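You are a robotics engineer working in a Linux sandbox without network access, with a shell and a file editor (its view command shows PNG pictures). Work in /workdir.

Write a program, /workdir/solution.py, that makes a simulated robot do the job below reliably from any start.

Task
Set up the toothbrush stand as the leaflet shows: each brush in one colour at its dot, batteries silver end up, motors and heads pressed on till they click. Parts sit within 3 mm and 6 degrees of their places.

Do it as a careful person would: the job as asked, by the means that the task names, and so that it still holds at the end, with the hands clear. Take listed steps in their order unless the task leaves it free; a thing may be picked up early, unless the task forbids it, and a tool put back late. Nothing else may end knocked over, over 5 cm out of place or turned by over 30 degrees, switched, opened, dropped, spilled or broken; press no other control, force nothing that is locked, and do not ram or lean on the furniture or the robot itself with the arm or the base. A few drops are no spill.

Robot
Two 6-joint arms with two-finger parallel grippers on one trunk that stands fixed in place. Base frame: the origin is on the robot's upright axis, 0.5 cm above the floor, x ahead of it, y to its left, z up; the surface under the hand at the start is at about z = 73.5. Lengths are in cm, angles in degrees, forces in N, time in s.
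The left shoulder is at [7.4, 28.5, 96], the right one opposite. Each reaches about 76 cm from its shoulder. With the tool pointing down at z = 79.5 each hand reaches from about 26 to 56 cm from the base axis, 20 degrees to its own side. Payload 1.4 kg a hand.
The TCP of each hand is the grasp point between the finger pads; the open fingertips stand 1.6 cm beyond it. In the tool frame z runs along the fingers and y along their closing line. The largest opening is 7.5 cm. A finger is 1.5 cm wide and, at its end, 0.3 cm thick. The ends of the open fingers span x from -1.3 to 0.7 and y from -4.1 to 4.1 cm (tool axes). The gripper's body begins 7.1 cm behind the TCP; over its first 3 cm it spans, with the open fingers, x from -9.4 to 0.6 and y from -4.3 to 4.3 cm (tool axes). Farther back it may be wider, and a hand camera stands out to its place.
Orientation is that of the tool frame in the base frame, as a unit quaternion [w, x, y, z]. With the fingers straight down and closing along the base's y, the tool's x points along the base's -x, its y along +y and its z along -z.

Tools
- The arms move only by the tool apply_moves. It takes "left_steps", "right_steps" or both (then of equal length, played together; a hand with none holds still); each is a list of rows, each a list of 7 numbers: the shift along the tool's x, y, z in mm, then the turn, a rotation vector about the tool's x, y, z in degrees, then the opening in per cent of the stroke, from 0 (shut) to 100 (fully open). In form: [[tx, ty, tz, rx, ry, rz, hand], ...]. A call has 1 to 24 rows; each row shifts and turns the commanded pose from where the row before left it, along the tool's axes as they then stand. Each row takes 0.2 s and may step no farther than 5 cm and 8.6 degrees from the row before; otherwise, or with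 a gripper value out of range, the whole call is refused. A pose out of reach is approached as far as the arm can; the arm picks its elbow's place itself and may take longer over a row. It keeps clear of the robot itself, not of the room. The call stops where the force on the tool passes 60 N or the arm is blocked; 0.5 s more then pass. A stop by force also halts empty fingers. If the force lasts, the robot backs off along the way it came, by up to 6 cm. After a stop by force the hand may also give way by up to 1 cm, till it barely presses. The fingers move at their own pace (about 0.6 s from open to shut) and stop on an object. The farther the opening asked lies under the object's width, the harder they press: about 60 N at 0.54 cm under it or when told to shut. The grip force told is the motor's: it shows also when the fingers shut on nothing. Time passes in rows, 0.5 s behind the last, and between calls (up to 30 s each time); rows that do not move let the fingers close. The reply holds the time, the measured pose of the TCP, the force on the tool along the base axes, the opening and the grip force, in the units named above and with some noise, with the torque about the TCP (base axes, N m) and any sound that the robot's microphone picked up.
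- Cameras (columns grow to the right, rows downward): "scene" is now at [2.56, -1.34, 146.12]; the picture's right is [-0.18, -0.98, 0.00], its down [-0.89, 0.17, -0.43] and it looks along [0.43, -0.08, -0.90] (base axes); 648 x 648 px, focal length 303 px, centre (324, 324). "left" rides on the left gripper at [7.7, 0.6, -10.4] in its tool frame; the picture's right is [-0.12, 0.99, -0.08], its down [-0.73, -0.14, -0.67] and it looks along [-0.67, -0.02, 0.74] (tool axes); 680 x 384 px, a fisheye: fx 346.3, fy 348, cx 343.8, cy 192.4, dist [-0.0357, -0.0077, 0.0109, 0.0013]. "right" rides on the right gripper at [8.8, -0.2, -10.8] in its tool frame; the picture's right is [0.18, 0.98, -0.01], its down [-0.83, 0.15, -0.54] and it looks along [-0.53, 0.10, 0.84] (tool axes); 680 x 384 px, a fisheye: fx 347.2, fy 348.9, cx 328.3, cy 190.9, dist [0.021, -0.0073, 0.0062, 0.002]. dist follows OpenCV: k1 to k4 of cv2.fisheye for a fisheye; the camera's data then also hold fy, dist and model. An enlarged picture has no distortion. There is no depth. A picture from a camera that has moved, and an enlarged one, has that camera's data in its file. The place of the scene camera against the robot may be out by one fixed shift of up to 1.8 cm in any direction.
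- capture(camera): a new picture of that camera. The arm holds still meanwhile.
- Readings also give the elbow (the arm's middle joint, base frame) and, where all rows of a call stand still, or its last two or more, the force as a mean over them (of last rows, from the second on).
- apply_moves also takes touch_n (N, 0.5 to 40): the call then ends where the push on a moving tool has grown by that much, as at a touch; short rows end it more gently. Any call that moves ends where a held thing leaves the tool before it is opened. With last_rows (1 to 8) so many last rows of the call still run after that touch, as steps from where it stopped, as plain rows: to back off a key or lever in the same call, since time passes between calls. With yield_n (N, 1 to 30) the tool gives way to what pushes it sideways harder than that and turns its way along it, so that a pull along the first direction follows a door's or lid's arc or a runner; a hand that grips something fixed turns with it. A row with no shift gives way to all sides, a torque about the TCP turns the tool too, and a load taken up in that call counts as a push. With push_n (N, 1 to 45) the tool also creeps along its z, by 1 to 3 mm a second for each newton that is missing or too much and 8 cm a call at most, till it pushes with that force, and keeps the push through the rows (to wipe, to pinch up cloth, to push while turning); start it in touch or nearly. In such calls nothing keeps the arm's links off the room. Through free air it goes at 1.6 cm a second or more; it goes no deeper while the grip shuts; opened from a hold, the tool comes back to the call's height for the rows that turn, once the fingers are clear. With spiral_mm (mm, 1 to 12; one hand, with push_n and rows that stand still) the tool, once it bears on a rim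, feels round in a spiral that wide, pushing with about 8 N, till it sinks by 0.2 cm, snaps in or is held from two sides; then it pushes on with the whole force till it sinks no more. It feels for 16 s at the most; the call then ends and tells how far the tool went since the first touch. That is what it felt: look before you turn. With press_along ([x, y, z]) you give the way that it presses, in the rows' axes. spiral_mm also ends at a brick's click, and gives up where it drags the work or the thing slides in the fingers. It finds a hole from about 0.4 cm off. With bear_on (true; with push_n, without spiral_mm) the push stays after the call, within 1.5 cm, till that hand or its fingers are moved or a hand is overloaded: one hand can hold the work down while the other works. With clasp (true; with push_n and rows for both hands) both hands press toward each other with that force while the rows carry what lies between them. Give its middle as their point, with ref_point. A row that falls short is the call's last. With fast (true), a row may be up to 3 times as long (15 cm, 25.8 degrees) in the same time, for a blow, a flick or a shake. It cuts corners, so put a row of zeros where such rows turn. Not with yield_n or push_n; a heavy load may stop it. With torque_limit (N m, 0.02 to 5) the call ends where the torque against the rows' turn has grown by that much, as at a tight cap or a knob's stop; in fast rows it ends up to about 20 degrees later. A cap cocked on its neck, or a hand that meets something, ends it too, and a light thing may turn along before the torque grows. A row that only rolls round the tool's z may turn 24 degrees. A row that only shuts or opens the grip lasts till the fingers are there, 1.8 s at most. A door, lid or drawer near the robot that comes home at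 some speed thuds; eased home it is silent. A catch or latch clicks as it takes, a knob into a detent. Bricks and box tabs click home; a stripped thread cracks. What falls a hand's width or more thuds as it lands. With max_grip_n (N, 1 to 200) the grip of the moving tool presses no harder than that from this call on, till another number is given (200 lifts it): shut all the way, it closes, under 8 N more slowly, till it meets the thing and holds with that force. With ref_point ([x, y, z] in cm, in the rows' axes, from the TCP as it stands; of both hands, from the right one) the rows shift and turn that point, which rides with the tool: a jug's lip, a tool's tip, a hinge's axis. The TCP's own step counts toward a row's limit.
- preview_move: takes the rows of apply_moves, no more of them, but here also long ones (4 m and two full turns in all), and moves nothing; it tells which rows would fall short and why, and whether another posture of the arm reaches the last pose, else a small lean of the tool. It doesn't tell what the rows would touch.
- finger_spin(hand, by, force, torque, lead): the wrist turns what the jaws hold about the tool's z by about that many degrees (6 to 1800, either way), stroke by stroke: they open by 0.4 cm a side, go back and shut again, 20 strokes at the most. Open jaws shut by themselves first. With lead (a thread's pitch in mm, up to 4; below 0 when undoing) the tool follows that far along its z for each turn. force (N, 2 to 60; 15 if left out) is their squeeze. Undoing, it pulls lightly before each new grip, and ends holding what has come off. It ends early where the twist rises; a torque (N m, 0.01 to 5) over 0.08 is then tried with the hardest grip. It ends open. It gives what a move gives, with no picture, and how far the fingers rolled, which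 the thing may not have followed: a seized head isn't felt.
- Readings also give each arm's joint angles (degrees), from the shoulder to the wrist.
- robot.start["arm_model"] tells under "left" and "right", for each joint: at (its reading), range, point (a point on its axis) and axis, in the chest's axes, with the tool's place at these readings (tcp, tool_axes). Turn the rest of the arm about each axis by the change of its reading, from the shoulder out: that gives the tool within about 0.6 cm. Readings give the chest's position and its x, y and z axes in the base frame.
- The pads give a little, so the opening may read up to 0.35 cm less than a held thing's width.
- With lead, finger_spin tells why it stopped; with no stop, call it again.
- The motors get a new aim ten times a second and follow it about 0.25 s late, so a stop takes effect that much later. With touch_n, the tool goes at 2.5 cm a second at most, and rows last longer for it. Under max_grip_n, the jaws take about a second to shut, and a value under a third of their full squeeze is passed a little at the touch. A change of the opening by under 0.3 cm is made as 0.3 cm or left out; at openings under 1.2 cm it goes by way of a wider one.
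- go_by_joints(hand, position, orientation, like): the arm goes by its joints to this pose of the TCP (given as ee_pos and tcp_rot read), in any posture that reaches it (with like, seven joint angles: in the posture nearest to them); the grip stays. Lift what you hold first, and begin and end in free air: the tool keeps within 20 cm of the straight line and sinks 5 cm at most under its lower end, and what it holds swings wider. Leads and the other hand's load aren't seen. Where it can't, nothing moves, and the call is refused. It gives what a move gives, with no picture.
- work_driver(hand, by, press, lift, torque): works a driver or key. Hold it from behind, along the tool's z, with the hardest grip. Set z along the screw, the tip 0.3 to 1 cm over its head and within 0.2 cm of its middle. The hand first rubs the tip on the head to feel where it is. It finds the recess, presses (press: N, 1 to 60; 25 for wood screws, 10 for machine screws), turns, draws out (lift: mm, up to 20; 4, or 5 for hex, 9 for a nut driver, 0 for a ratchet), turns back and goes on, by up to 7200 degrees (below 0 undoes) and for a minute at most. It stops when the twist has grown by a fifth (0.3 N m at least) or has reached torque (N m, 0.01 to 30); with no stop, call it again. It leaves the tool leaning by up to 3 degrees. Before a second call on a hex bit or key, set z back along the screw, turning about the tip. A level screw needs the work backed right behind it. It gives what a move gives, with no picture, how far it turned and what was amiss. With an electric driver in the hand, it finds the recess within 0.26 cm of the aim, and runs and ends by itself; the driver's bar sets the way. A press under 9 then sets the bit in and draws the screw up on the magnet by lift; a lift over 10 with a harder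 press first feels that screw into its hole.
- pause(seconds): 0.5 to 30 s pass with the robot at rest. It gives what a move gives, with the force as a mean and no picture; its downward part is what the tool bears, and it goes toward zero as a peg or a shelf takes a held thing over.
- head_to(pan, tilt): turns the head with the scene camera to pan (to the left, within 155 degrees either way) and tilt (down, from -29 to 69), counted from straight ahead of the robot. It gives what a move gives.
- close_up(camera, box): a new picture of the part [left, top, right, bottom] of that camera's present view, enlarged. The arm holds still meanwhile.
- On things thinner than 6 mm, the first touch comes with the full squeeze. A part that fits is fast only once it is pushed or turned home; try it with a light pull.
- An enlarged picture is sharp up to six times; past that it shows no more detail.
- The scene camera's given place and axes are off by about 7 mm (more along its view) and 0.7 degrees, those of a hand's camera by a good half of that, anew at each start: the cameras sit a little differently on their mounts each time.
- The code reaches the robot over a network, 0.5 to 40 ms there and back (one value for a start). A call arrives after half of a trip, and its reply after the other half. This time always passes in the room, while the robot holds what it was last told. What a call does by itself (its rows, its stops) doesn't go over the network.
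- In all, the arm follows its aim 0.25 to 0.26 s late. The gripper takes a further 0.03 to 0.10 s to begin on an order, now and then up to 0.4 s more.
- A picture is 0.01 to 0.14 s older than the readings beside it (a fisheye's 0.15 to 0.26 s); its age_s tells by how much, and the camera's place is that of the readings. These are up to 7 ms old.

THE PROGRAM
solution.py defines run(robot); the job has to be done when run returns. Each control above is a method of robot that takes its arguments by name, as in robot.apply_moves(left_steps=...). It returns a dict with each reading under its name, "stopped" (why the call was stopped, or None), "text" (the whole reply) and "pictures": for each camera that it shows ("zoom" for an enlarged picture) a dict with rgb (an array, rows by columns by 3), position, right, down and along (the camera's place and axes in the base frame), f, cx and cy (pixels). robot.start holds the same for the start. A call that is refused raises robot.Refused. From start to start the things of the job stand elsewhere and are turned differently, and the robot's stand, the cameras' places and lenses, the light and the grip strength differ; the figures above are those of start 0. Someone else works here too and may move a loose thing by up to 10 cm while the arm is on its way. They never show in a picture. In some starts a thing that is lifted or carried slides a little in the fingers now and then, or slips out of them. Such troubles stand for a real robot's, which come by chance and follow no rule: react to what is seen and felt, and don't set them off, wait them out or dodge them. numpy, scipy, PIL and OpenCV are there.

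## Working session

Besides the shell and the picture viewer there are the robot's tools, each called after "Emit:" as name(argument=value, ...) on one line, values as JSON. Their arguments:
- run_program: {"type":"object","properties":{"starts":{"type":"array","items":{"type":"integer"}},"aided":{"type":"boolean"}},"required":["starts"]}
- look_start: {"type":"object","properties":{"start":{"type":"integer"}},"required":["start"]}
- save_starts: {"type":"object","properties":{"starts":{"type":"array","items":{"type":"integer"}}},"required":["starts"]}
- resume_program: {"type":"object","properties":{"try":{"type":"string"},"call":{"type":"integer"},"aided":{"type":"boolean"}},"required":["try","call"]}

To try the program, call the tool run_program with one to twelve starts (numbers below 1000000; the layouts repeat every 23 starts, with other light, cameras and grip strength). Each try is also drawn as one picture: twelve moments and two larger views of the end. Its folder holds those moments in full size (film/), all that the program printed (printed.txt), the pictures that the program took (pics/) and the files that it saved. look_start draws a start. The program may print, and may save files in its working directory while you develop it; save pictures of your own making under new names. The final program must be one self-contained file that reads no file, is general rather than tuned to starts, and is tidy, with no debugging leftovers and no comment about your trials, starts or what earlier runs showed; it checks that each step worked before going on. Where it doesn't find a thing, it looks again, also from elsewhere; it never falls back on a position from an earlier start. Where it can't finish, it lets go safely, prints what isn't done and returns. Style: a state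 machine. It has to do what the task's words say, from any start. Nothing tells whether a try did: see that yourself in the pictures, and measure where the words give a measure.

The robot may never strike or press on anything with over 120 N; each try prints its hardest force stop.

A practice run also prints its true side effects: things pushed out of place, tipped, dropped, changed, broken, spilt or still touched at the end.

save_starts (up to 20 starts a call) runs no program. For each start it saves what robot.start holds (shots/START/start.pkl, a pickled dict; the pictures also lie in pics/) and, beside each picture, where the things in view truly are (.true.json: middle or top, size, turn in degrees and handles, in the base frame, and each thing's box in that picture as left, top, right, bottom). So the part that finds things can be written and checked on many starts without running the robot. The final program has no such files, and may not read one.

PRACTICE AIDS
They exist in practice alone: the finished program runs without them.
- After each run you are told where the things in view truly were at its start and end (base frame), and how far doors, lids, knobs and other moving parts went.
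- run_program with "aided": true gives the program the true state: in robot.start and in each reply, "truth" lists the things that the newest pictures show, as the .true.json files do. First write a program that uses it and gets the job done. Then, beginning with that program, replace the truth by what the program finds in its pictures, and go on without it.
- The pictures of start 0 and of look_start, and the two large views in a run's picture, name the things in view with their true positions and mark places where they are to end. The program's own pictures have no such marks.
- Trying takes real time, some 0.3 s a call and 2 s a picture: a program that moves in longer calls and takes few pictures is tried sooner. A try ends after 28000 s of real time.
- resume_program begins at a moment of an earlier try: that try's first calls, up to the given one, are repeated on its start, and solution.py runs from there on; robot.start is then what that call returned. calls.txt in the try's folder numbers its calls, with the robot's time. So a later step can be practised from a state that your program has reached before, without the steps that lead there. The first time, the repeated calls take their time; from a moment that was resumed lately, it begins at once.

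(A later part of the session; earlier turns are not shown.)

```bash
cd /workdir && cat src/k_job.py
```

```text
# ----------------------------------------------------------------- the job

SWEEP = ((38, 9, 97, -58, 15), (40, 8, 101, -30, 22), (40, 8, 96, 60, 20), (28, 18, 101, 0, 5), (30, 30, 98, -10, 3),
         (40, 28, 98, 40, 22), (40, 28, 96, 75, 20), (40, 28, 96, 105, 20), REST)

# Where a part that met the rim is tried next: so far the way that sight is least sure, and so far across.
FEELING = ((0, 0), (0, 0), (0.1, 0), (-0.1, 0), (0.25, 0), (-0.25, 0), (0.05, 0.1), (-0.05, -0.1))
MOST_TROUBLES = 30
MOST_TROUBLES = 12  #DBG
MOST_LEGS = 20          # with one part
MOST_DARING = 4
HARDEST_PRESS = 54
HAND_ROOM = 12          # no wall is closer than this to a part as it is laid out


def outlooks(arm, point, reaches, leans, asides=(0,), tilt=28):
    """True postures from which the hand's camera has the point in the open part of its view."""
    course, lean, reach, aside = (g.ravel() for g in np.meshgrid(np.arange(-180, 180, 15), leans, reaches, asides))
    R = leaning(course * DEG, lean * DEG)
    ray = (about(1, -tilt * DEG) @ about(0, aside * DEG))[..., 2]
    T = frame(R, point - (R @ (arm.mount[:3, 3] + reach[:, None] * ray)[..., None])[..., 0])
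    q, room = arm.kin.inverse(T)
    return q[(room > 4 * DEG) & (np.abs(q[:, 0]) < 100 * DEG)]


class State(Enum):
    SURVEY = auto()
    CALIBRATE = auto()
    FIND = auto()
    CHOOSE = auto()
    SEARCH = auto()
    APPROACH = auto()
    GRASP = auto()
    CARRY = auto()
    SET_DOWN = auto()
    ALIGN = auto()
    INSERT = auto()
    TURN = auto()
    PRESS = auto()
    RELEASE = auto()
    CHECK = auto()
    RECOVER = auto()
    INSPECT = auto()
    FINISH = auto()
    DONE = auto()


class Job:
    """The state machine: each state is a method that returns the next state."""

    def __init__(self, robot):
        self.robot, self.state = robot, State.SURVEY
        self.arms = [Arm(robot, side) for side in ("left", "right")]
        self.arms[0].other, self.arms[1].other = self.arms[::-1]
        self.views, self.world, self.leg = [], None, None
        self.troubles = self.inspections = 0
        self.busy = False       # whether a leg is under way
        self.lookers = []       # the working hand, and the other one while it watches

    def run(self):
        while self.state is not State.DONE:
            trace(self)  #DBG
            try:
                self.state = getattr(self, self.state.name.lower())()
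            except (Trouble, self.robot.Refused) as trouble:
                print(f"{self.state.name.lower()}: {trouble}")
                log('TROUBLE', trouble)  #DBG
                self.troubles += 1
                self.state = State.RECOVER if self.troubles < MOST_TROUBLES + 4 else State.FINISH

    # What the states share.

    def travel(self, arm, goals, space=None):
        """Takes an arm to the first of some postures that it finds a free way to. Tells whether there was one."""
        for goal in goals[:6]:
            if np.abs(goal - arm.posture).max() < 1.5 * DEG:
                return True
            path = (space or self.world.space(arm.other)).route(arm, goal)
            if path is not None:
                arm.follow(path, 0.8 if arm.held else 1.0, 3)
                if arm.adrift or goal is arm.rest:
                    arm.anchor()
                return True
        return False

    def park(self, arm, space=None):
        if not self.travel(arm, [arm.rest], space):
            self.travel(arm.other, [arm.other.rest], space)
            self.travel(arm, [arm.rest], space)

    def hover(self, arm, T, height):
        """Takes an arm to about that height over a pose, with the elbow bent if it can; a straight arm is unsteady."""
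        goals = [self.above(arm, T, h) for h in (height, height + 3, height - 0.7, height - 1.5)]
        goals.sort(key=lambda q: -min(q[2] - arm.kin.bend, 18 * DEG))
        if not self.travel(arm, goals):
            self.park(arm.other)
            if not self.travel(arm, goals):
                self.leg.part.failures.append(T)
                raise Trouble("there is no free way for the arm")

    def above(self, arm, T, height):
        """The posture as nearly that far above a pose as the arm can rise."""
        q, room = arm.kin.inverse(raised(T, np.linspace(height, 0, 12)))
        return q[np.argmax(room > min(2.5 * DEG, room.max() - 1e-6))]

    def lower_load(self, arm):
        """Takes a held part straight down, as far as there is room."""
        if arm.held:
            q = arm.kin.inverse(raised(arm.pose, -np.arange(0, 40, 0.3)))[0]
            room = self.world.space(arm.other).clearance(arm, q, arm.opening, apply(arm.hold, arm.held.skin()))
            arm.follow(q[:1 + np.argmax(room < 0)], 0.3)

    def let_go(self, arm):
        if arm.held:
            arm.held.state, arm.held = "loose", None
            arm.grip(arm.opening + 1.5)

    def bodies(self, but=None):
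        return [self.world.stand, *self.world.standing(but), *self.world.leaflet]

    def sight(self, arm, point, size, reach, but=None):
        """Lets a hand look at a point and take its bearings from the stand, and from the parts on it but one.
        Returns the view if that showed it."""
        world, view, socket = self.world, arm.look(point, size), but.socket if but else self.leg.socket
        if socket is None:
            view.error = view.error if arm is self.leg.arm else 0.3
            return view
        mounted = [p for p in world.standing(but) if p.state != "loose"]
        others = [p for p in world.parts if p.state != "missing"]
        if not track_stand(view, world.stand, mounted, [p for p in others if p not in mounted], reach):
            view.error = 0.3
        bases = [p for p in world.column(socket) if p is not but and p.kind is not BATTERY]
        if bases and reach < 1:
            track_base(view, bases[-1], [world.stand, *others])
        show([view], [world.stand, *mounted], others)  #DBG
        arm.relocate(view.tool)
        return view if view.error < 0.3 or reach < 1 else None

    def post_watch(self, arm, probes, screens, postures=()):
        """Sends a hand to where it sees some points from another side than the other hand, which goes through postures."""
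        space, point = self.world.space(arm.other), probes.mean(0)
        for posture in postures:
            space.arm(arm.other, posture)
        T = arm.other.kin.forward(postures[0]) if postures else arm.other.pose
        q = outlooks(arm, point, (24, 32, 42, 54, 68), range(-10, 71, 16), (-25, 0, 25))
        q = q[space.clearance(arm, q, arm.gap) > 2.5]
        lines = (arm.kin.forward(q) @ arm.mount)[:, :3, 3] - point
        away, screens = np.linalg.norm(lines, axis=1), [arm.other.body(T), *screens]
        seen = np.mean([cast(screens, probe, unit(point + lines - probe))[0] > away for probe in probes], axis=0)
        across = np.abs(np.cross(unit(lines), unit((point - (T @ arm.other.mount)[:3, 3]) * [1, 1, 0]))[:, 2])
        merit = seen ** 2 * (across + 0.2) / (1 + away / 80) - 0.03 * np.abs(q - arm.posture).sum(1)
        merit += 0.3 * bool(self.leg.pecks) * np.minimum(np.abs(q - arm.posture).sum(1), 1)
        if self.travel(arm, q[np.argsort(-merit)], space) and self.sight(arm, point - 3 * UP, 30, 1.5):
            self.lookers.append(arm)
        if len(q): i = merit.argmax(); log('watch', len(self.lookers), seen[i], across[i], away[i])  #DBG

    def widest_gap(self, arm, T, width):
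        """The opening that leaves the fingers the most room, on their way down to a pose, from all things."""
        space = self.world.space(arm.other, but=self.leg.part)
        q = np.array([self.above(arm, T, h) for h in (0, 1.5, 3, HOVER)])
        gaps = np.minimum(width + np.arange(0.8, 3.3, 0.4), FULL_OPENING)
        rooms = []
        for gap in gaps:
            solids, floor = space.clearances(arm, q, gap)
            rooms.append(min((gap - width) / 2, solids.min() + 0.05 * gap, 3 * floor.min() + 0.4) + 0.01 * gap)
        return gaps[np.argmax(rooms)]

    def home_pose(self):
        return frame(self.leg.goal[:3, :3], self.world.home(self.leg.part, self.leg.socket)[:3, 3])

    def mouth(self):
        return self.home_pose()[:3, 3] + self.leg.part.scale * self.leg.part.kind.entry * UP

    def can_press(self, T):
        return self.leg.part.kind.tight and wrist_lever(self.leg.arm, T, self.leg.goal[:3, 3]) < LONGEST_LEVER

    def watch_held(self):
        """Sees how the part sits in the fingers, together with its place if that is on the stand."""
        leg = self.leg
        arm, part = leg.arm, leg.part
        views = [self.sight(a, part.point(0.25 * part.kind.length * UP), max(part.kind.length + 4, 11), 0.3) for a in self.lookers]
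        if arm.opening < 0.3 or not track_held(views, leg.pinch, self.bodies(part)):
            raise Trouble(f"the {part} isn't in the fingers as it should be")
        spread = np.linalg.inv(sum(trust(view, part.pose[:3, 3]) for view in views))
        leg.unsure = np.r_[np.linalg.eigh(spread[:2, :2])[1][:, 1], 0]

    def try_anew(self, state):
        self.leg.pecks += 1
        if self.leg.pecks == len(FEELING):
            raise Trouble(f"the {self.leg.part} doesn't go in")
        return state

    def judge(self, part, spin):
        """Sets the state of a part that was put at its place by what the hands see; it may be turned by spin."""
        world, kind, home = self.world, part.kind, self.world.home(part, part.socket)
        views = [self.sight(arm, apply(home, 0.4 * kind.length * UP), kind.length + 9, 0.6, part) for arm in self.lookers]
        share = track_placed(views, part, home, self.bodies(part))
        off = world.off_home(part)
        askew = norm(off[3:5]) > 7 * DEG or off[2] > kind.tight + 0.6
        if (part.clicked or part.state == "home") and (share < 0.6 or askew and part.clicked):
            part.state, part.pose = "home", home
        elif share < 0.4:
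            raise part.lost()
        elif askew:
            part.state, part.socket = "loose", None
        elif abs(off[5]) > spin or kind.tight and not part.clicked and (part.presses < 2 or off[2] > 0.15):
            part.state = "placed"
        else:
            part.state, part.pose = "home", home

    def plan(self, part):
        """The next leg for a part, or None."""
        if part.state == "missing" or part.legs >= MOST_LEGS or self.troubles >= MOST_TROUBLES:
            return None
        planner = Planner(self.world, part, self.arms, self.leg)
        return planner.amend() if part.state == "placed" else planner.homeward()

    def clear_way(self, part):
        """A leg that takes away a neighbour which keeps the hands from a part, or None."""
        loose = [p for p in self.world.standing(part) if p.state == "loose"] if part.state == "loose" else []
        for neighbour in sorted(loose, key=lambda p: norm(p.middle - part.middle))[:3]:
            neighbour.state = "missing"
            helps = self.plan(part)
            neighbour.state = "loose"
            leg = helps and Planner(self.world, neighbour, self.arms, self.leg).aside(part.middle)
            if leg:
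                return leg
        return None

    def count_parts(self, views):
        world = self.world
        wanted = [p for p in world.parts if p.state == "missing"]
        census(views, wanted, world.standing(), world.stand, world.leaflet, [arm.kin.base for arm in self.arms])
        world.holder += [p.middle for p in wanted if p.kind is HEAD and p.state == "loose" and p.upright]

    # The states.

    def survey(self):
        """Each hand in turn photographs its half of the table from a safe height."""
        self.views = []
        for arm in self.arms:
            arm.follow([arm.rest])
            arm.anchor()
        for arm in self.arms:
            for spot in SWEEP:
                arm.follow([arm.side_posture(*spot)], still=3)
                self.views.append(arm.look())
            fix_mount(arm, self.views[-len(SWEEP):])
        return State.CALIBRATE

    def calibrate(self):
        """Finds the stand, and learns from views of it how far each arm is from where it reads."""
        stand = max((find_stand(v) for v in self.views), key=lambda found: found[0])[1]
        if stand is None:
            raise Trouble("the stand isn't to be seen")
        calibration = Calibration(self.arms, stand)
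        for reach in (45, 20):
            calibration.sightings.clear()
            for view in self.views:
                view.remodel()
                calibration.add(view, reach)
            calibration.solve()
        for arm in self.arms:
            space = Space(TABLE + 15, arm.other)
            space.box(frame(p=[63, 0, TABLE]), (22, 200, 30))
            for y in (-60, 60):
                space.box(frame(p=[30, y, TABLE]), (100, 20, 80))
            q = outlooks(arm, stand.point(3 * UP), (26, 32, 38, 46, 56), range(-20, 56, 12), (-25, 0, 25))
            q = q[space.clearance(arm, q, FULL_OPENING) > 2.5]
            for _ in range(3):
                used = [s[1] for s in calibration.sightings if s[0] is arm] + [arm.joints]
                novelty = np.linalg.norm((q[:, None] - used) * [2, 1.5, 1, 1, 1, 0.6], axis=2).min(1)
                if self.travel(arm, q[np.argsort(-novelty)], space):
                    calibration.add(arm.look(stand.point(3 * UP), 36), 30)
            self.park(arm, space)
        calibration.solve()
        self.world = World(stand)
        return State.FIND

    def find(self):
        """Finds the leaflet and the parts in the pictures of the survey."""
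        world = self.world
        for view in self.views:
            view.remodel()
        world.leaflet = find_leaflet(self.views, world.stand)
        self.count_parts(self.views)
        marks = np.array([*(p.middle for p in world.standing()), *world.stand.point(corners(30, 9.5, 0))])
        world.marks = marks[:, :2]
        world.widen(marks, HAND_ROOM)
        for arm in self.arms:
            sweep, radii = arm.balls(np.array([arm.side_posture(*spot) for spot in SWEEP]), FULL_OPENING)
            for centres in sweep:
                world.widen(centres, radii + FAR)
        checkpoint(self, True)  #DBG
        self.views = []
        return State.CHOOSE

    def choose(self):
        """Plans the next leg, in the leaflet's order."""
        self.busy, parts = False, self.world.parts
        held = next((p for p in parts if p.state == "held"), None)
        todo = next(filter(None, ([p for p in parts if p.kind in step and p.state != "home"] for step in STEPS)), [])
        todo.sort(key=lambda p: (len(p.failures) // 2, not (self.leg and p is self.leg.part)))
        if self.world.stand_lost:
            return State.SEARCH
        if held:
            leg = self.leg.pecks < len(FEELING) and self.plan(held) or Planner(self.world, held, self.arms, self.leg).aside()
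        elif not todo:
            return State.INSPECT
        elif any(p.state == "missing" and not p.sought for p in parts):
            return State.SEARCH
        else:
            leg = next(filter(None, itertools.chain(map(self.plan, todo), map(self.clear_way, todo))), None)
        if not leg and any(p.state == "missing" and p.sought < 3 for p in todo):
            return State.SEARCH
        if not leg:
            self.world.daring += 1
            return State.CHOOSE if self.world.daring <= MOST_DARING else State.FINISH
        self.leg, self.busy = leg, True
        leg.part.legs += 1
        log('leg', leg.part, leg.arm.side, 'cost', leg.cost, 'g', math.atan2(-leg.grasp[2, 0], -leg.grasp[2, 2]) / DEG, leg.pinch[2], 'skew', leg.skew, leg.socket, leg.goal[:3, 3])  #DBG
        return State.CARRY if held else State.APPROACH

    def search(self):
        """Looks for the missing things: where they were last seen, and then all over the table."""
        world, views, chance = self.world, [], np.random.default_rng(self.troubles)
        missing = [p for p in world.parts if p.state == "missing"]
        last = [world.stand.pose[:2, 3]] * 2 * world.stand_lost + [p.middle[:2] for p in missing if p.pose is not None]
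        grid = [np.array(spot) + chance.uniform(-5, 5, 2) for spot in itertools.product((20, 42, 64), range(-50, 51, 25))]
        grid.sort(key=lambda spot: min(norm(spot - p) for p in last or [world.stand.pose[:2, 3]]))
        for part in missing:
            part.sought += 1
        for spot in 2 * last + grid:
            arm, point = self.arms[int(spot[1] < 0)], np.r_[spot, world.table]
            arm = arm.other if arm.held else arm
            self.park(arm.other)
            space = world.space(arm.other)
            q = outlooks(arm, point, (30, 36, 44, 54), range(-20, 45, 12), (-20, 0, 20), 32)
            solids, floor = space.clearances(arm, q, FULL_OPENING)
            lines = (arm.kin.forward(q) @ arm.mount)[:, :3, 3] - point
            novelty = np.linalg.norm(lines[:, None] + point - [point, *(v.eye for v in views)], axis=2).min(1)
            merit = (np.minimum(novelty, 18) + 15 * unit(lines)[:, 2] - 0.3 * np.linalg.norm(lines, axis=1)
                     + chance.uniform(0, 2 * max([p.sought for p in missing] + [1]), len(q)))
            order = [i for i in np.argsort(-merit) if solids[i] > 2.5 and floor[i] > TALLEST + 1]
            if self.travel(arm, q[order], space):
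                arm.grip(FULL_OPENING)
                arm.local = np.eye(4)
                views.append(arm.look())
                if world.stand_lost:
                    world.refind_stand(views[-1])
                if len(views) > 1:
                    self.count_parts(views)
            if not world.stand_lost and all(p.state != "missing" for p in missing):
                break
        world.stand_lost = False
        return State.CHOOSE

    def approach(self):
        """Takes the hand over the part, and sees that it is still there."""
        leg = self.leg
        arm, part, before = leg.arm, leg.part, leg.part.pose
        self.park(arm.other)
        self.lookers = [arm]
        if part.state == "loose":
            arm.local = np.eye(4)
        arm.gap = self.widest_gap(arm, leg.start, leg.span)
        self.hover(arm, leg.start, HOVER + 2)
        if part.state == "placed":
            self.sight(arm, part.pose[:3, 3], 24, 1.0)
        elif not track_loose(arm.look(part.middle, part.kind.length + 6), part, self.bodies(part)):
            raise part.lost()
        moved = difference(part.pose, before)
        return State.CHOOSE if norm(moved[:3]) > 1.2 or norm(moved[3:]) > 12 * DEG else State.GRASP

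    def grasp(self):
        """Lowers the open fingers around the part, centres them by sight and shuts them."""
        leg = self.leg
        arm, part = leg.arm, leg.part
        grip = apply(leg.grasp, leg.pinch)
        arm.gap = self.widest_gap(arm, leg.start, leg.span)
        arm.follow([self.above(arm, leg.start, h) for h in (HOVER, 3.5, 2, 0.7)], 0.35, 3)
        for attempt in range(4):
            arm.poise(leg.pinch, apply(part.pose, grip), 0.12)
            arm.dip(leg.pinch, apply(part.pose, grip), 0.25)
            if part.state == "placed":
                self.sight(arm, part.middle, part.kind.length + 4, 0.4)
            elif not track_loose(arm.look(part.middle, part.kind.length + 4), part, self.bodies(part), 0.9):
                raise part.lost()
            miss = apply(inv(arm.pose) @ part.pose, grip) - leg.pinch
            log('grasp miss', miss, 'gap', arm.gap)  #DBG
            if np.abs(miss).max() < 0.28 + 0.05 * attempt:
                break
        else:
            raise Trouble(f"the fingers don't get around the {part}")
        arm.grip(leg.span + 0.6)
        arm.grip(0, part.kind.squeeze)
        log('closed', arm.opening, leg.width, arm.reply[arm.side + '_grip_force'])  #DBG
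        if not max(leg.width - 0.7, 0.15) < arm.opening < leg.width + 0.7:
            raise Trouble(f"the fingers didn't get the {part}")
        planned, seen = inv(leg.grasp), inv(arm.pose) @ part.pose
        R = turn_onto(planned[:3, 2], seen[:3, 2] * [1, 0, 1]) @ planned[:3, :3]
        arm.held, arm.hold, arm.heard = part, frame(R, apply(seen, grip) * [1, 0, 1] - R @ grip), ""
        if part.state == "placed":
            return State.TURN
        part.state = "held"
        arm.follow([self.above(arm, arm.pose, h) for h in (1.5, 3)], 0.5, 0)
        return State.CARRY

    def carry(self):
        """Takes the part over its place, and sees how it sits in the fingers."""
        leg = self.leg
        arm, part, before = leg.arm, leg.part, leg.arm.hold
        self.lookers = [arm]
        self.hover(arm, leg.goal @ inv(arm.hold), 3.0 if leg.socket is None else part.kind.entry - part.kind.drop + 3.0)
        if leg.socket is None:
            arm.local = arm.other.local = np.eye(4)
        elif not self.sight(arm, leg.goal[:3, 3], 30, 1.2):
            self.world.stand_lost = True
            raise Trouble("the stand isn't where it was")
        postures = [self.above(arm, leg.goal @ inv(arm.hold), height) for height in (0, HOVER + 3)]
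        if leg.socket is not None and self.can_press(leg.goal @ inv(arm.hold)):
            postures += [postures[0] + force * arm.give(postures[0], leg.goal[:3, 3]) for force in (30, 60)]
        point = leg.goal[:3, 3] + 3 * UP if leg.socket is None else self.mouth()
        self.post_watch(arm.other, point + corners(1.2, 1.2, 1.6) + 0.1 * UP,
                        [b for b in self.bodies() if b not in self.world.column(leg.socket)], postures)
        self.watch_held()
        if norm(difference(arm.hold, before)[3:]) > 8 * DEG:
            return State.CHOOSE
        return State.SET_DOWN if leg.socket is None else State.ALIGN

    def set_down(self):
        arm = self.leg.arm
        arm.line(shifted(self.leg.goal, 1.5 * UP) @ inv(arm.hold), 0.5, 0)
        arm.line(shifted(self.leg.goal, -0.8 * UP) @ inv(arm.hold), 0.15)
        log('set down', difference(arm.held.pose, self.leg.goal) / np.repeat([1, DEG], 3))  #DBG
        return State.RELEASE

    def align(self):
        """Poises the part's foot just over the mouth of its place, by sight."""
        leg = self.leg
        arm, mouth = leg.arm, self.mouth()
        q = arm.kin.inverse(frame(leg.goal[:3, :3], mouth) @ inv(arm.hold))[0]
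        q[1] += 0.8 / arm.kin.jacobian(q, mouth)[2, 1]
        arm.line(arm.kin.forward(q), 0.25, 3)
        away = leg.unsure * np.sign(leg.unsure @ [1, 0.1, 0])
        feel = np.dot(FEELING[leg.pecks], [away, np.cross(UP, away)])
        for attempt in range(5):
            arm.poise(arm.hold[:3, 3], self.mouth() + feel, 0.04)
            self.watch_held()
            miss = arm.landing(arm.hold[:3, 3], self.mouth() + feel)[1]
            log('poised', miss, leg.part.pose[2, 3] - mouth[2], 'tilt', leg.part.axis[:2] / DEG)  #DBG
            if norm(miss) < 0.055 + 0.015 * attempt:
                break
        return State.INSERT if norm(miss) < 0.3 else self.try_anew(State.CARRY)

    def insert(self):
        """Lowers the part into its place, or lifts it again if it meets the rim."""
        leg = self.leg
        arm, part, kind = leg.arm, leg.part, leg.part.kind
        for _ in range(3):
            free = arm.dip(arm.hold[:3, 3], self.mouth() - 0.7 * UP, 0.25)
            self.watch_held()
            off = part.pose[:3, 3] - self.mouth()
            log('seen at', off, free)  #DBG
            if off[2] < -0.22 or not free:
                break
        if off[2] > -0.22 or norm(off[:2]) > 0.5:
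            arm.dip(arm.hold[:3, 3], self.mouth() + 0.7 * UP, 0.3)
            return self.try_anew(State.CARRY if leg.pecks % 3 == 1 or norm(off[:2]) > 0.5 else State.ALIGN)
        end = shifted(self.home_pose(), (part.scale * kind.drop or kind.tight - 0.45) * UP)
        if part.pose[2, 3] > end[2, 3] + (0.2 if free else 0.7):
            arm.line(end @ inv(arm.hold), 0.15)
        log('sunk', part.pose[:3, 3] - self.home_pose()[:3, 3], 'tilt', part.axis[:2] / DEG, arm.force)  #DBG
        return State.PRESS if self.can_press(arm.pose) else State.RELEASE

    def turn(self):
        """Turns a part that is at its place until it faces as the leaflet shows."""
        arm, part = self.leg.arm, self.leg.part
        for _ in range(3 if part.kind.period else 0):
            self.watch_held()
            spin = self.world.off_home(part)[5]
            log('spin', spin / DEG)  #DBG
            if abs(spin) < 2 * DEG:
                break
            arm.line(nudged(part.pose, np.r_[0, 0, 0, -spin * UP]) @ inv(arm.hold), 0.3, 3)
        return State.PRESS if part.kind.tight and not part.clicked else State.RELEASE

    def press(self):
        """Presses the part straight down, harder and harder, till it clicks."""
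        arm, part = self.leg.arm, self.leg.part
        part.state, part.socket, per_newton = "placed", self.leg.socket, arm.give(arm.posture, part.pose[:3, 3])
        rest, start = arm.joints + arm.lead(per_newton) * [0, 1, 1, 0, 0, 0], part.pose
        for force in range(4, HARDEST_PRESS + 12, 4):
            arm.play([rest + f * per_newton for f in (force - 2, force)], 1)
            gone = part.pose[:3, 3] - start[:3, 3]
            log('press', force, difference(part.pose, start) / np.repeat([1, DEG], 3), arm.force, arm.opening)  #DBG
            if arm.heard_click or arm.force[2] > HARDEST_PRESS - 2 or norm(gone) > part.kind.tight + 1.5 + 0.03 * force:
                break
        part.presses += 1
        return State.RELEASE

    def release(self):
        """Eases the arm, opens the fingers and lifts them clear."""
        leg = self.leg
        arm, part, strain = leg.arm, leg.part, leg.arm.strain
        part.clicked, arm.held = part.clicked or arm.heard_click, None
        part.state, part.socket = "loose" if leg.socket is None else "placed", leg.socket
        for share in (0.25, 0) if np.abs(strain).max() > 4 * DEG else (0,):
            arm.play([arm.joints + s * arm.strain for s in np.linspace(1, share, 5)[1:]], 1)
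        arm.grip(self.widest_gap(arm, arm.pose, leg.width))
        arm.follow([self.above(arm, arm.pose, h) for h in np.linspace(1, HOVER + 1, 5)], 0.4, 3)
        return State.CHECK

    def check(self):
        """Sees where the part has come to rest."""
        leg = self.leg
        arm, part = leg.arm, leg.part
        if leg.socket is None:
            part.pose = shifted(leg.goal, (part.pose - leg.goal)[:3, 3] * [1, 1, 0])
            if not track_loose(arm.look(part.middle, part.kind.length + 6), part, self.bodies(part)):
                raise part.lost()
            return State.CHOOSE
        self.judge(part, 3.5 * DEG)
        if part.state == "loose" or part.state == "placed" and (part.presses or not part.kind.tight):
            raise Trouble(f"the {part} isn't home yet")
        self.world.daring = 0
        return State.CHOOSE

    def recover(self):
        """Frees the hands after a trouble, and notes what was being tried."""
        if self.world is None:
            return State.SURVEY if self.troubles < 3 else State.FINISH
        if self.busy:
            arm, part = self.leg.arm, self.leg.part
            part.failures.append(arm.pose)
            arm.play([], 5)
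            if arm.held and arm.opening < 0.15 + 0.3 * self.leg.width:
                part.lost()
            if part.state == "placed" and arm.held:
                return State.RELEASE
            if part.state != "held" and (arm.held or not arm.gap):
                arm.held = None
                arm.grip(arm.opening + 1.5)
        for arm in self.arms:
            if arm.adrift or self.busy and arm is self.leg.arm:
                arm.follow([self.above(arm, arm.pose, h) for h in (1.5, 3, HOVER)], 0.4)
                arm.anchor()
        return State.CHOOSE

    def inspect(self):
        """Looks once more at the parts on top, since work on one may have upset its neighbour."""
        parts = [p for p in self.world.parts if p.kind in (HEAD, TUBE, BEAKER)]
        self.inspections, self.lookers = self.inspections + 1, []
        self.park(self.leg.arm)
        for arm in (self.leg.arm.other, self.leg.arm):
            self.post_watch(arm, np.array([p.point((p.kind.length + 0.3) * UP) for p in parts]), self.bodies())
        for part in parts if self.lookers else ():
            self.judge(part, 4.5 * DEG)
        return State.FINISH if self.inspections > 2 or all(p.state == "home" for p in parts) else State.CHOOSE

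    def finish(self):
        """Lets go of anything that is still held, takes the hands away and reports."""
        for step, arm in itertools.product((self.lower_load, self.let_go, self.park), self.arms if self.world else ()):
            with contextlib.suppress(Trouble, self.robot.Refused):
                step(arm)
        left = [str(p) for p in self.world.parts if p.state != "home"] if self.world else ["everything"]
        print("Not done: " + ", ".join(left) if left else "The stand is set up.")
        return State.DONE


def run(robot):
    return debug_run(robot)  #DBG
    Job(robot).run()
```

```bash
cd /workdir && cat src/d_arm.py src/e_space.py
```

```text
# -------------------------------------------------------------------- arms

FULL_OPENING = 7.5
REST = (26, 32, 97, -80, 15)    # x, y, z, course and lean of the left hand; the right one mirrors it
STIFFNESS = np.array([80, 80, 80, 12, 10, 10]) * 100.0    # N cm per radian
FRICTION = np.array([0.55, 1.0, 0.7, 0.6, 0.75, 0.65]) * DEG
# The errors of an arm, six to a row: joint offsets, sag, play, the tool's seat, the arm's footing.
ERROR_MEAN = np.ravel([[0, 0.28, -0.18, 0.5, 0, 0], [0.03, 0.08, 0.27, 0.56, 0.09, 0.07],
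                       [-0.18, -0.06, -0.02, -0.06, -0.09, -0.06], [0.1, 0, 0, 0, 0, 0], [0, 0, 0, 0, -1, 0]])
ERROR_SIZE = np.ravel([[0.4, 0.3, 0.45, 2.2, 2.0, 2.5], [0.03, 0.1, 0.15, 0.3, 0.07, 0.06],
                       [0.03] * 6, [0.06, 0.06, 0.08, 0.2, 0.2, 0.2], [0.45, 0.35, 0.2, 0.35, 0.35, 0.05]])


class Trouble(Exception):
    """A step didn't go as it should."""


class Arm:
    """One arm with its gripper and camera. Poses are true ones unless they are called read or aimed."""

    def __init__(self, robot, side):
        self.robot, self.side, self.reply = robot, side, robot.start
        self.outward = 1 if side == "left" else -1
        self.kin = Kinematics(robot.start["arm_model"][side], np.array(robot.start["chest position"]))
        self.ends = self.kin.low.copy(), self.kin.high.copy()
        self.reading = self.aim = self.kin.read(robot.start, side)
        self.lens = robot.start["pictures"][side]
        self.mount = inv(self.reading) @ camera_pose(self.lens)
        self.mount_fix = np.eye(4)
        self.set_errors(ERROR_MEAN)
        self.lag = np.array([-FRICTION, FRICTION])
        self.breakaway = np.full((2, 6), 1.2 * DEG)
        self.slack = np.zeros(6)
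        self.gap = FULL_OPENING
        self.held = self.hold = self.other = None
        self.heard, self.adrift = "", True
        self.rest = self.side_posture(*REST)

    def side_posture(self, x, y, z, course, lean):
        return self.kin.inverse(frame(leaning(self.outward * course * DEG, lean * DEG), [x, self.outward * y, z]))[0]

    # The motors' readings against the truth.

    def error_terms(self, q, slack):
        """What each joint error adds to each joint, for read joints (..., 6) and the way that they last turned."""
        shoulder, elbow, pitch, wrist = self.kin.chain(q)
        hand = (self.kin.forward(q) @ [-4.4, 0, -9, 1])[..., :3]
        plane = about(2, q[..., 0]) @ about(1, q[..., 1:4].sum(-1))
        masses = [((shoulder + elbow) / 2, 1.3), ((elbow + pitch) / 2, 1.0), ((pitch + 3 * wrist) / 4, 0.85), (hand, 0.7)]
        terms = np.zeros(q.shape + (18,))
        terms[..., :6] = np.eye(6)
        for i, at in enumerate((shoulder, elbow, pitch, wrist)):
            moment = sum(0.098 * m * np.cross(UP, p - at) for p, m in masses[i:])
            terms[..., i + 1, 6 + i] = (moment * plane[..., 0 if i == 3 else 1]).sum(-1)
        terms[..., 3, 10], terms[..., 4, 11] = np.tanh(terms[..., 3, 8] / 0.08), np.tanh(terms[..., 4, 9] / 0.08)
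        terms[..., 12:] = np.eye(6) * slack
        return terms * DEG

    def model(self, q, slack):
        return self.footing @ self.kin.forward(q + self.error_terms(q, slack) @ self.errors[:18]) @ self.seat

    def joints_for(self, T):
        """The joints that are read when the tool truly is at T."""
        true = q = self.kin.inverse(inv(self.footing) @ T @ inv(self.seat @ self.local))[0]
        for _ in range(3):
            q = true - self.error_terms(q, self.slack) @ self.errors[:18]
        return q

    def set_errors(self, errors):
        self.errors, self.local = errors, np.eye(4)
        self.seat = frame(rot(errors[21:24] * DEG), errors[18:21])
        self.footing = frame(rot(errors[27:] * DEG), self.kin.base + errors[24:27]) @ frame(p=-self.kin.base)
        offset = self.error_terms(self.joints, 0.0) @ errors[:18]
        self.kin.low, self.kin.high = self.ends[0] + np.maximum(offset, 0), self.ends[1] + np.minimum(offset, 0)

    def relocate(self, pose):
        """Takes a pose that was seen as the tool's true one, and reckons on from there."""
        self.local = inv(self.model(self.joints, self.slack)) @ pose
        if self.held:
            self.held.pose = pose @ self.hold

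    @property
    def joints(self):
        return self.kin.inverse(self.reading)[0]

    @property
    def strain(self):
        return self.kin.inverse(self.aim)[0] - self.joints

    @property
    def pose(self):
        return self.model(self.joints, self.slack) @ self.local

    @property
    def posture(self):
        return self.kin.inverse(self.pose)[0]

    @property
    def opening(self):
        return self.reply[self.side + "_opening"]

    @property
    def heard_click(self):
        return any(line.startswith("heard") and ("click" in line or "snap" in line) for line in self.heard.splitlines())

    @property
    def force(self):
        return np.array(self.reply.get(self.side + "_mean force", self.reply[self.side + "_wrist_force"]))

    # Moves.

    def note(self, reply):
        """Takes in a move's reply. Where the robot cut the move short, its aim is no longer the one that was sent."""
        self.reply, self.reading = reply, self.kin.read(reply, self.side)
        self.heard += reply["text"] + "\n"
        if self.held:
            self.held.pose = self.pose @ self.hold
        if reply["stopped"]:
            for arm in (self, self.other):
                arm.reading = arm.aim = arm.kin.read(reply, arm.side)
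                arm.adrift = True
            raise Trouble(reply["stopped"])
        pressed = -self.kin.jacobian(self.joints)[:3].T @ self.force / STIFFNESS * (self.force[2] > 8)
        astray = (np.abs(self.strain - pressed) > np.radians([5, 6, 7, 7, 7, 7]) + 0.006 * max(self.force[2], 0)).any()
        if "out of reach" in reply["text"] or astray:
            log('astray', self.strain / DEG, pressed / DEG, self.force)  #DBG
            self.aim, self.adrift = self.kin.forward(self.joints + pressed), True
            raise Trouble("the arm fell short")

    def play(self, aims, still=2, **options):
        """Aims the motors at each set of joints in turn, a row apiece, and then rests for some rows."""
        rows, aim, hand = [], self.aim, 100 * self.gap / FULL_OPENING
        for q in aims:
            goal = self.kin.forward(np.clip(q, self.ends[0] + [0, 0, 2 * DEG, 0, 0, 0], self.ends[1]))
            d = difference(goal, aim)
            for left in range(max(1, math.ceil(max(norm(d[:3]) / 4.9, norm(d[3:]) / (8.5 * DEG)))), 0, -1):
                step = inv(aim) @ between(aim, goal, 1 / left)
                rows.append([*(step[:3, 3] * 10), *(rotvec(step[:3, :3]) / DEG), hand])
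                aim = aim @ step
            aim = goal
        rows += [[0, 0, 0, 0, 0, 0, hand]] * still
        for i in range(0, len(rows), 24):
            for row in np.array(rows[i:i + 24]):
                self.aim = self.aim @ frame(rot(row[3:6] * DEG), row[:3] / 10)
            steps = {self.side + "_steps": np.array(rows[i:i + 24], float).tolist()}
            self.note(self.robot.apply_moves(**steps, **options))

    def give(self, q, point):
        """How far the aim has to run ahead of each joint, for each newton that a point of the tool presses down with."""
        return -self.kin.jacobian(q, point)[2] / STIFFNESS

    def lead(self, way):
        """How far the aim has to run ahead of joints that turn this way, to overcome their friction."""
        return np.where(way > 0, self.lag[1], self.lag[0])

    def learn_lag(self, travel):
        """Takes the lag of the joints that have just come far enough to show it."""
        for j in np.flatnonzero(np.abs(travel) > 1.2 * DEG):
            lag = self.lag[int(travel[j] > 0)]
            lag[j] += 0.4 * (np.clip(self.strain[j], *sorted(np.sign(travel[j]) * FRICTION[j] * np.array([-0.3, 2.2]))) - lag[j])

    def follow(self, postures, pace=1.0, still=2, **options):
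        """Goes through true postures, easing in and out, with the aim running ahead of the friction."""
        bends = np.vstack([self.joints, self.joints_for(self.kin.forward(np.array(postures)))])
        path = np.vstack([np.linspace(a, b, 8) for a, b in zip(bends, bends[1:])])
        T = self.kin.forward(path)
        shift = np.linalg.norm(np.diff(T[:, :3, 3], axis=0), axis=1)
        turn = np.linalg.norm(np.diff(T[:, :3, :3], axis=0), axis=(1, 2)) / math.sqrt(2)
        effort = np.r_[0, np.cumsum(np.maximum(shift / 3.5, turn / (7 * DEG)) / pace + 1e-9)]
        count = math.ceil(effort[-1] + 2.4)
        speed = np.minimum(np.minimum(np.arange(1, count + 1) / 2.5, np.arange(count, 0, -1) / 4.5), 1)
        ticks = np.r_[0, np.cumsum(speed)] / speed.sum() * effort[-1]
        q = np.stack([np.interp(ticks, effort, path[:, j]) for j in range(6)], 1)
        aims, ahead, run = [], self.strain, np.zeros(6)
        for before, after in zip(q, q[1:]):
            step = after - before
            run = np.where(step * run < 0, step, run + step)
            ahead = np.where(np.abs(run) > 0.08 * DEG, self.lead(run), ahead)
            aims.append(after + ahead)
        self.slack = np.where(np.abs(run) > 0.3 * DEG, np.sign(run), self.slack)
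        self.play(aims, still, **options)
        if still > 2:
            self.learn_lag(run)

    def line(self, T, pace=1.0, still=2, **options):
        start = self.pose
        count = math.ceil(norm(T[:3, 3] - start[:3, 3]) / 1.5 + 1e-6)
        poses = np.array([between(start, T, (i + 1) / count) for i in range(count)])
        self.follow(self.kin.inverse(poses)[0], pace, still, **options)

    def pulse(self, steps):
        """Turns joints by small steps. A joint that is eased along sticks and jumps; a short pulse moves it finely."""
        start, ways = self.joints, ((steps > 0).astype(int), range(6))
        rest = start + self.lag.mean(0)
        kick = np.sign(steps) * (self.breakaway[ways] + np.minimum(np.abs(steps), 0.6 * DEG))
        self.play([rest + steps + kick, rest + steps], 0)
        got = self.joints - start
        short = np.clip(np.sign(steps) * (steps - got), -0.3 * DEG, 0.3 * DEG)
        self.breakaway[ways] = np.clip(self.breakaway[ways] + 0.8 * short, 0.3 * DEG, 2.8 * DEG)
        self.slack = np.where(np.abs(got) > 0.15 * DEG, np.sign(got), self.slack)

    def landing(self, point, target):
        """For a point of the tool that a turn of the shoulder takes to the target's height: that turn,
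        by how much the point then misses the target, and how each joint moves its landing place."""
        at = apply(self.pose, point)
        J = self.kin.jacobian(self.posture, at)[:3]
        turn = (target[2] - at[2]) / J[2, 1]
        return turn, (at + turn * J[:, 1] - target)[:2], J[:2] - np.outer(J[:2, 1], J[2] / J[2, 1])

    def poise(self, point, target, within):
        """Trims the arm until the shoulder alone would take a point of the tool onto the target."""
        for attempt in range(8):
            _, miss, effect = self.landing(point, target)
            if norm(miss) < within and (attempt or np.abs(self.strain - self.lag.mean(0)).max() < 0.5 * DEG):
                break
            used, steps = [3 if norm(effect[:, 3]) > 8 else 2, 4], np.zeros(6)
            steps[used] = np.clip(np.linalg.lstsq(effect[:, used], -miss, rcond=0.05)[0], -1.2 * DEG, 1.2 * DEG)
            self.pulse(steps * (np.abs(steps) * np.linalg.norm(effect, axis=0) > 0.5 * within))
        log('poise', attempt, used if attempt else '', self.landing(point, target)[1], apply(self.pose, point)[2] - target[2], 'fold', (self.joints[2] - self.kin.bend) / DEG)  #DBG

    def dip(self, point, target, within=0.2):
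        """Takes a point of the tool to the target's height by the shoulder alone, which makes for a true arc.
        Tells whether it got there."""
        def there():
            return abs(apply(self.pose, point)[2] - target[2]) < within

        for _ in range(4):
            if not there():
                turn, shoulder = np.clip(self.landing(point, target)[0], -6 * DEG, 6 * DEG), np.eye(6)[1]
                lead = max(self.lead(turn)[1], self.strain[1], key=lambda ahead: ahead * turn)
                rest = self.joints + np.where(shoulder, lead, self.lag.mean(0))
                self.slack = np.where(shoulder, np.sign(turn), self.slack)
                self.play([rest + s * turn * shoulder for s in np.linspace(0, 1, 2 + int(abs(turn) / (0.5 * DEG)))], 1)
                log('dipped', apply(self.pose, point) - target, self.strain[1] / DEG)  #DBG
        return there()

    def grip(self, gap, squeeze=None):
        """Opens or shuts the fingers to a gap in cm."""
        self.gap = float(np.clip(gap, 0, FULL_OPENING))
        q = self.joints  #DBG
        self.play([], 2, **({} if squeeze is None else {"max_grip_n": squeeze}))
        if np.abs(self.joints - q).max() > 0.1 * DEG: log('creep', gap, (self.joints - q) / DEG, self.strain / DEG)  #DBG

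    def anchor(self):
        """Gives the robot the aim outright, so that the rows from here on start from a known pose."""
        x, y, z, w = Rotation.from_matrix(self.aim[:3, :3]).as_quat().tolist()
        try:
            self.note(self.robot.go_by_joints(hand=self.side, position=self.aim[:3, 3].tolist(),
                                              orientation=[w, x, y, z]))
            self.adrift = False
        except self.robot.Refused:
            log('anchor refused')  #DBG
            self.adrift = True

    # Pictures.

    def look(self, point=None, size=14.0):
        """The camera's whole view, or an enlarged one that spans size (cm) around a point."""
        if point is None:
            picture = self.robot.capture(camera=self.side)["pictures"][self.side]
            self.reading = camera_pose(picture) @ inv(self.mount)
        else:
            whole = View(self.lens, self.pose @ self.mount_fix @ self.mount)
            half = int(np.clip(size / 2 / whole.pixel_size(point), 56, whole.size.min() / 2))
            u, v = np.clip(whole.project(point), half, whole.size - half).astype(int).tolist()
            box = [u - half, v - half, u + half, v + half]
            picture = self.robot.close_up(camera=self.side, box=box)["pictures"]["zoom"]
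        snap(self, picture)  #DBG
        return HandView(picture, self, point)

    def body(self, pose=None):
        """The arm as a camera sees it."""
        pose = self.pose if pose is None else pose
        q = self.kin.inverse(pose)[0]
        shoulder, elbow, pitch, wrist = self.kin.chain(q)
        ends = [(self.kin.base - 5 * UP, shoulder, 6), (shoulder, elbow, 5), (elbow, pitch, 5),
                (pitch, apply(pose, [-4.4, 0, -12]), 4), (wrist, self.yaw_motor(q), 4.2)]
        links = [rod(apply(inv(pose), a), apply(inv(pose), b), r) for a, b, r in ends]
        return Body(finger_shapes(self.opening) + palm_shapes(self.opening) + links, pose)

    def yaw_motor(self, q):
        return self.kin.chain(q)[3] - 6.0 * (about(2, q[..., 0]) @ about(1, q[..., 1:4].sum(-1)))[..., 0]

    def balls(self, q, opening, load=None):
        """Centres (n, m, 3) and radii (m) of balls that fill the arm in true postures q, with a load's points."""
        hand = np.vstack([hand_balls(opening), np.r_[self.mount[:3, 3] + [0.5, 0, -0.9], 2.1]])
        if load is not None:
            hand = np.vstack([hand, np.c_[load, np.zeros(len(load))]])
        shoulder, elbow, pitch, _ = self.kin.chain(q)
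        links = [self.yaw_motor(q), (shoulder + 2 * elbow) / 3] + [elbow + s * (pitch - elbow) for s in np.linspace(0, 1, 5)]
        centres = np.concatenate([apply_each(self.kin.forward(q), hand[:, :3]), np.stack(links, 1)], 1)
        return centres, np.r_[hand[:, 3], np.full(len(links), 4.3)]


class HandView(View):
    """A picture from a hand, with the state of the arm that took it."""

    def __init__(self, picture, arm, focus=None):
        self.arm, self.joints, self.slack, self.own, self.focus = arm, arm.joints, arm.slack, arm.body(), focus
        self.mount = inv(arm.reading) @ camera_pose(picture)
        super().__init__(picture, arm.pose @ self.in_tool)
        self.robot = [*TRUNK, arm.other.body()]
        self.error = 0.04      # how well (cm) it is placed against the spot on the stand that it looks at
        self.n = DBG['n']  #DBG

    @property
    def in_tool(self):
        return self.arm.mount_fix @ self.mount

    @property
    def tool(self):
        return self.pose @ inv(self.in_tool)

    @property
    def screens(self):
        self.own.pose = self.tool
        return [self.own, *self.robot]

    def remodel(self):
        self.pose = self.arm.model(self.joints, self.slack) @ self.in_tool


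# -------------------------------------------------------------- free space

FAR = 3.5       # clearances over this aren't told apart
TALLEST = 12    # no loose part is taller
LEVERS = (35, 35, 28, 20, 16, 9)    # about how far (cm) each joint moves the hand in a radian
# The ways that the side walls may face, since the robot doesn't stand square to the room.
WALL_WAYS = np.array([heading(side * (90 + skew) * DEG) for side in (1, -1) for skew in (-24, -8, 8, 24)])


def raised(T, height):
    """The tool's pose that much higher. Close to the robot's shelf it also swerves forward, to pass it;
    at first only along the fingers' faces."""
    x, y, z = np.moveaxis(T[..., :3, 3:], -2, 0)
    height, need = np.asarray(height)[..., None], np.maximum(24.5 - x, 0) * (np.abs(y) < 46) * (z < 90)
    along = unit(np.cross(T[..., :3, 1], UP))
    early, late = np.clip(0.7 * height, 0, np.minimum(need, 1.4)), np.clip(height - 2.0, 0, np.maximum(need - 1, 0))
    return shifted(T, height * UP + early * along * along[..., :1] ** 3 + late * heading(0))


class Space:
    """What an arm has to keep clear of: a floor, and boxes and cylinders."""

    def __init__(self, floor, other=None, walls=np.inf):
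        self.floor, self.solids, self.walls = floor, [], walls
        self.box(shifted(SHELF[0], -1.2 * UP), np.add(SHELF[1], 2.4))
        self.cylinder(frame(p=[0, 0, 60]), 4, 80)
        for y in (-30, 30):
            self.cylinder(frame(p=[6, y, 89]), 6, 10)
        if other:
            self.arm(other, other.posture)

    def box(self, foot, size):
        self.add(foot, np.array(size) / 2, False)

    def cylinder(self, foot, radius, height):
        self.add(foot, np.array([radius, radius, height / 2]), True)

    def add(self, foot, half, rounded):
        middle = foot @ frame(p=half * UP)
        self.solids.append((middle, half, rounded, np.abs(middle[:3, :3]) @ half + FAR))

    def part(self, part):
        for low, high, r in part.scale * np.array(part.kind.tiers):
            self.cylinder(part.pose @ frame(p=low * UP), r, high - low)

    def arm(self, arm, q):
        T = arm.kin.forward(q)
        shoulder, elbow, pitch, wrist = arm.kin.chain(q)
        self.box(T @ frame(p=[-4.4, 0, -11]), (12, arm.opening + 9, 14))
        self.box(T @ frame(p=[2, 0, -16]), (20, 8, 8))
        for a, b in ((shoulder, elbow), (elbow, pitch), (pitch, wrist), (wrist, arm.yaw_motor(q))):
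            self.cylinder(frame(turn_onto(UP, b - a), a - 4 * unit(b - a)), 5.5, norm(b - a) + 8)

    def distances(self, P, r):
        """How far balls, with centres P and radii r, are from the solids."""
        x, y, z = np.ascontiguousarray(P.T)
        least = np.full(len(P), FAR)
        for middle, half, rounded, reach in self.solids:
            c = middle[:3, 3]
            i = np.flatnonzero(np.abs(y - c[1]) < reach[1] + r)
            i = i[(np.abs(x[i] - c[0]) < reach[0] + r[i]) & (np.abs(z[i] - c[2]) < reach[2] + r[i])]
            if len(i):
                d = np.abs((P[i] - c) @ middle[:3, :3])
                d = np.c_[np.hypot(d[:, 0], d[:, 1]), d[:, 2]] - half[1:] if rounded else d - half
                away = np.linalg.norm(np.maximum(d, 0), axis=1) + np.minimum(d.max(1), 0)
                least[i] = np.minimum(least[i], away - r[i])
        return least

    def clearances(self, arm, q, opening, load=None):
        """For each posture, the arm's least distance from the solids and walls, and from the floor.
        The farther from the fingertips, the less exactly its place is known."""
        (centres, radii), tool = arm.balls(q, opening, load), arm.kin.forward(q)
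        sizes = radii + np.minimum(0.035 * np.linalg.norm(centres - tool[:, None, :3, 3], axis=2), 0.6)
        solids = self.distances(centres.reshape(-1, 3), sizes.ravel()).reshape(sizes.shape).min(1)
        shoulder, elbow = arm.kin.chain(q)[:2]
        camera, upper = (tool @ arm.mount)[:, :3, 3] - shoulder, unit(elbow - shoulder)
        own = np.linalg.norm(camera - np.maximum((camera * upper).sum(1), 0)[:, None] * upper, axis=1) - 7
        walls = (self.walls - centres[:, radii > 1] @ WALL_WAYS.T - radii[radii > 1, None]).min((1, 2))
        return np.min([solids, own, walls], 0), (centres[..., 2] - radii).min(1) - self.floor

    def hides(self, point, eyes):
        """Whether something stands between a point and each of some eyes."""
        line = (point + np.linspace(0.2, 0.85, 6)[:, None, None] * (eyes - point)).reshape(-1, 3)
        return self.distances(line, np.full(len(line), 0.3)).reshape(6, -1).min(0) < 0

    def clearance(self, arm, q, opening, load=None):
        return np.minimum(*self.clearances(arm, q, opening, load))

    def route(self, arm, goal):
        """Postures that take the arm and its load to the goal: straight up, across, and straight down."""
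        load = apply(arm.hold, arm.held.skin()) if arm.held else None
        opening = arm.opening if arm.held else max(arm.gap, arm.opening)
        start, kin, chance = arm.posture, arm.kin, np.random.default_rng(1)

        def clear(q, headroom=0.0):
            solids, floor = self.clearances(arm, q, opening, load)
            return np.minimum(solids, floor - headroom)

        def nearest(T):
            q = kin.inverse(T)[0]
            return np.clip(q, kin.low + np.array([2, 2, 14, 2, 2, 2]) * DEG, kin.high - 2 * DEG)

        def column(q):
            qs = np.vstack([q, nearest(raised(kin.forward(q), np.arange(1, 17) * 1.5))])
            room = clear(np.vstack([qs, (qs[1:] + qs[:-1]) / 2]))
            good = np.minimum(room[1:len(qs)], room[len(qs):]) >= min(room[0] - 0.45, 0.5)
            return qs[:1 + int(np.cumprod(good).sum())]

        ends = [column(start), column(goal)]
        # An empty hand crosses above all loose things if it can, since one of them may have been moved.
        far = norm((kin.forward(goal) - arm.pose)[:2, 3]) > 4
        headroom = TALLEST - 1 if far and not arm.held else 0
        tops = np.array([end[-1] for end in ends])
        at_tops = clear(tops) - 0.05

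        def spare(q):
            """The room beyond what is needed; close to the ends, no more is needed than there is."""
            near = (at_tops + 0.1 * np.linalg.norm((q[:, None] - tops) * LEVERS, axis=2)).min(1)
            return clear(q, height) - np.clip(near, least, need)

        for need, least, height, extra in ((2, 2, headroom, 20), (2, 2, 0, 60), (2, 0.7, 0, 60), (1, 0.4, 0, 100), (0.4, 0.05, 0, 150)):
            mix = chance.uniform(-0.3, 1.3, (extra, 1)).clip(0, 1)
            spread = chance.uniform([-14, -14, 0], [14, 14, 24], (extra, 3)) * chance.uniform(0.2, 1, (extra, 1))
            vias = nearest(shifted(kin.forward(start + mix * (goal - start)), spread))
            vias[::5, 1:5] = np.radians([-5, 90, 65, 0])
            path = cheapest_path(*ends, vias, spare)
            if path is not None:
                return path
        return None


def cheapest_path(first, last, vias, room):
    """Postures from the foot of one free chain of postures to the foot of another, by any vias, keeping room >= 0."""
    nodes = np.vstack([first, last, vias])
    spots, index = nodes * LEVERS, np.arange(len(nodes))
    runs = spots - spots[:, None]
    cost = np.linalg.norm(runs, axis=2) + 1e-6
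    chain = np.r_[np.zeros(len(first)), np.ones(len(last)), 2 + np.arange(len(vias))]
    known = (np.abs(index[:, None] - index) == 1) & (chain[:, None] == chain)
    free = room(nodes) >= 0
    graph = np.where(known, 0.7 * cost, (cost + 2) * (free[:, None] & free))
    for _ in range(150):
        before = dijkstra(graph, indices=0, return_predecessors=True)[1]
        if before[len(first)] < 0:
            break
        path = [len(first)]
        while path[0]:
            path.insert(0, before[path[0]])
        for a, b in zip(path, path[1:]):
            share = np.linspace(0, 1, 3 + int(cost[a, b]))[:, None]
            rooms = np.zeros(1) if known[a, b] else room(nodes[a] + share * (nodes[b] - nodes[a]))
            if rooms.min() < -0.05:
                worst = (spots[a] + share[rooms.argmin()] * runs[a, b] - spots)[:, None]
                along = np.clip((worst * runs).sum(2) / cost ** 2, 0, 1)[..., None]
                graph[(np.linalg.norm(worst - along * runs, axis=2) < 0.5 - 1.5 * rooms.min()) & ~known] = 0
                break
            known[a, b] = True
        else:
            return nodes[path[1:]]
    return None
```

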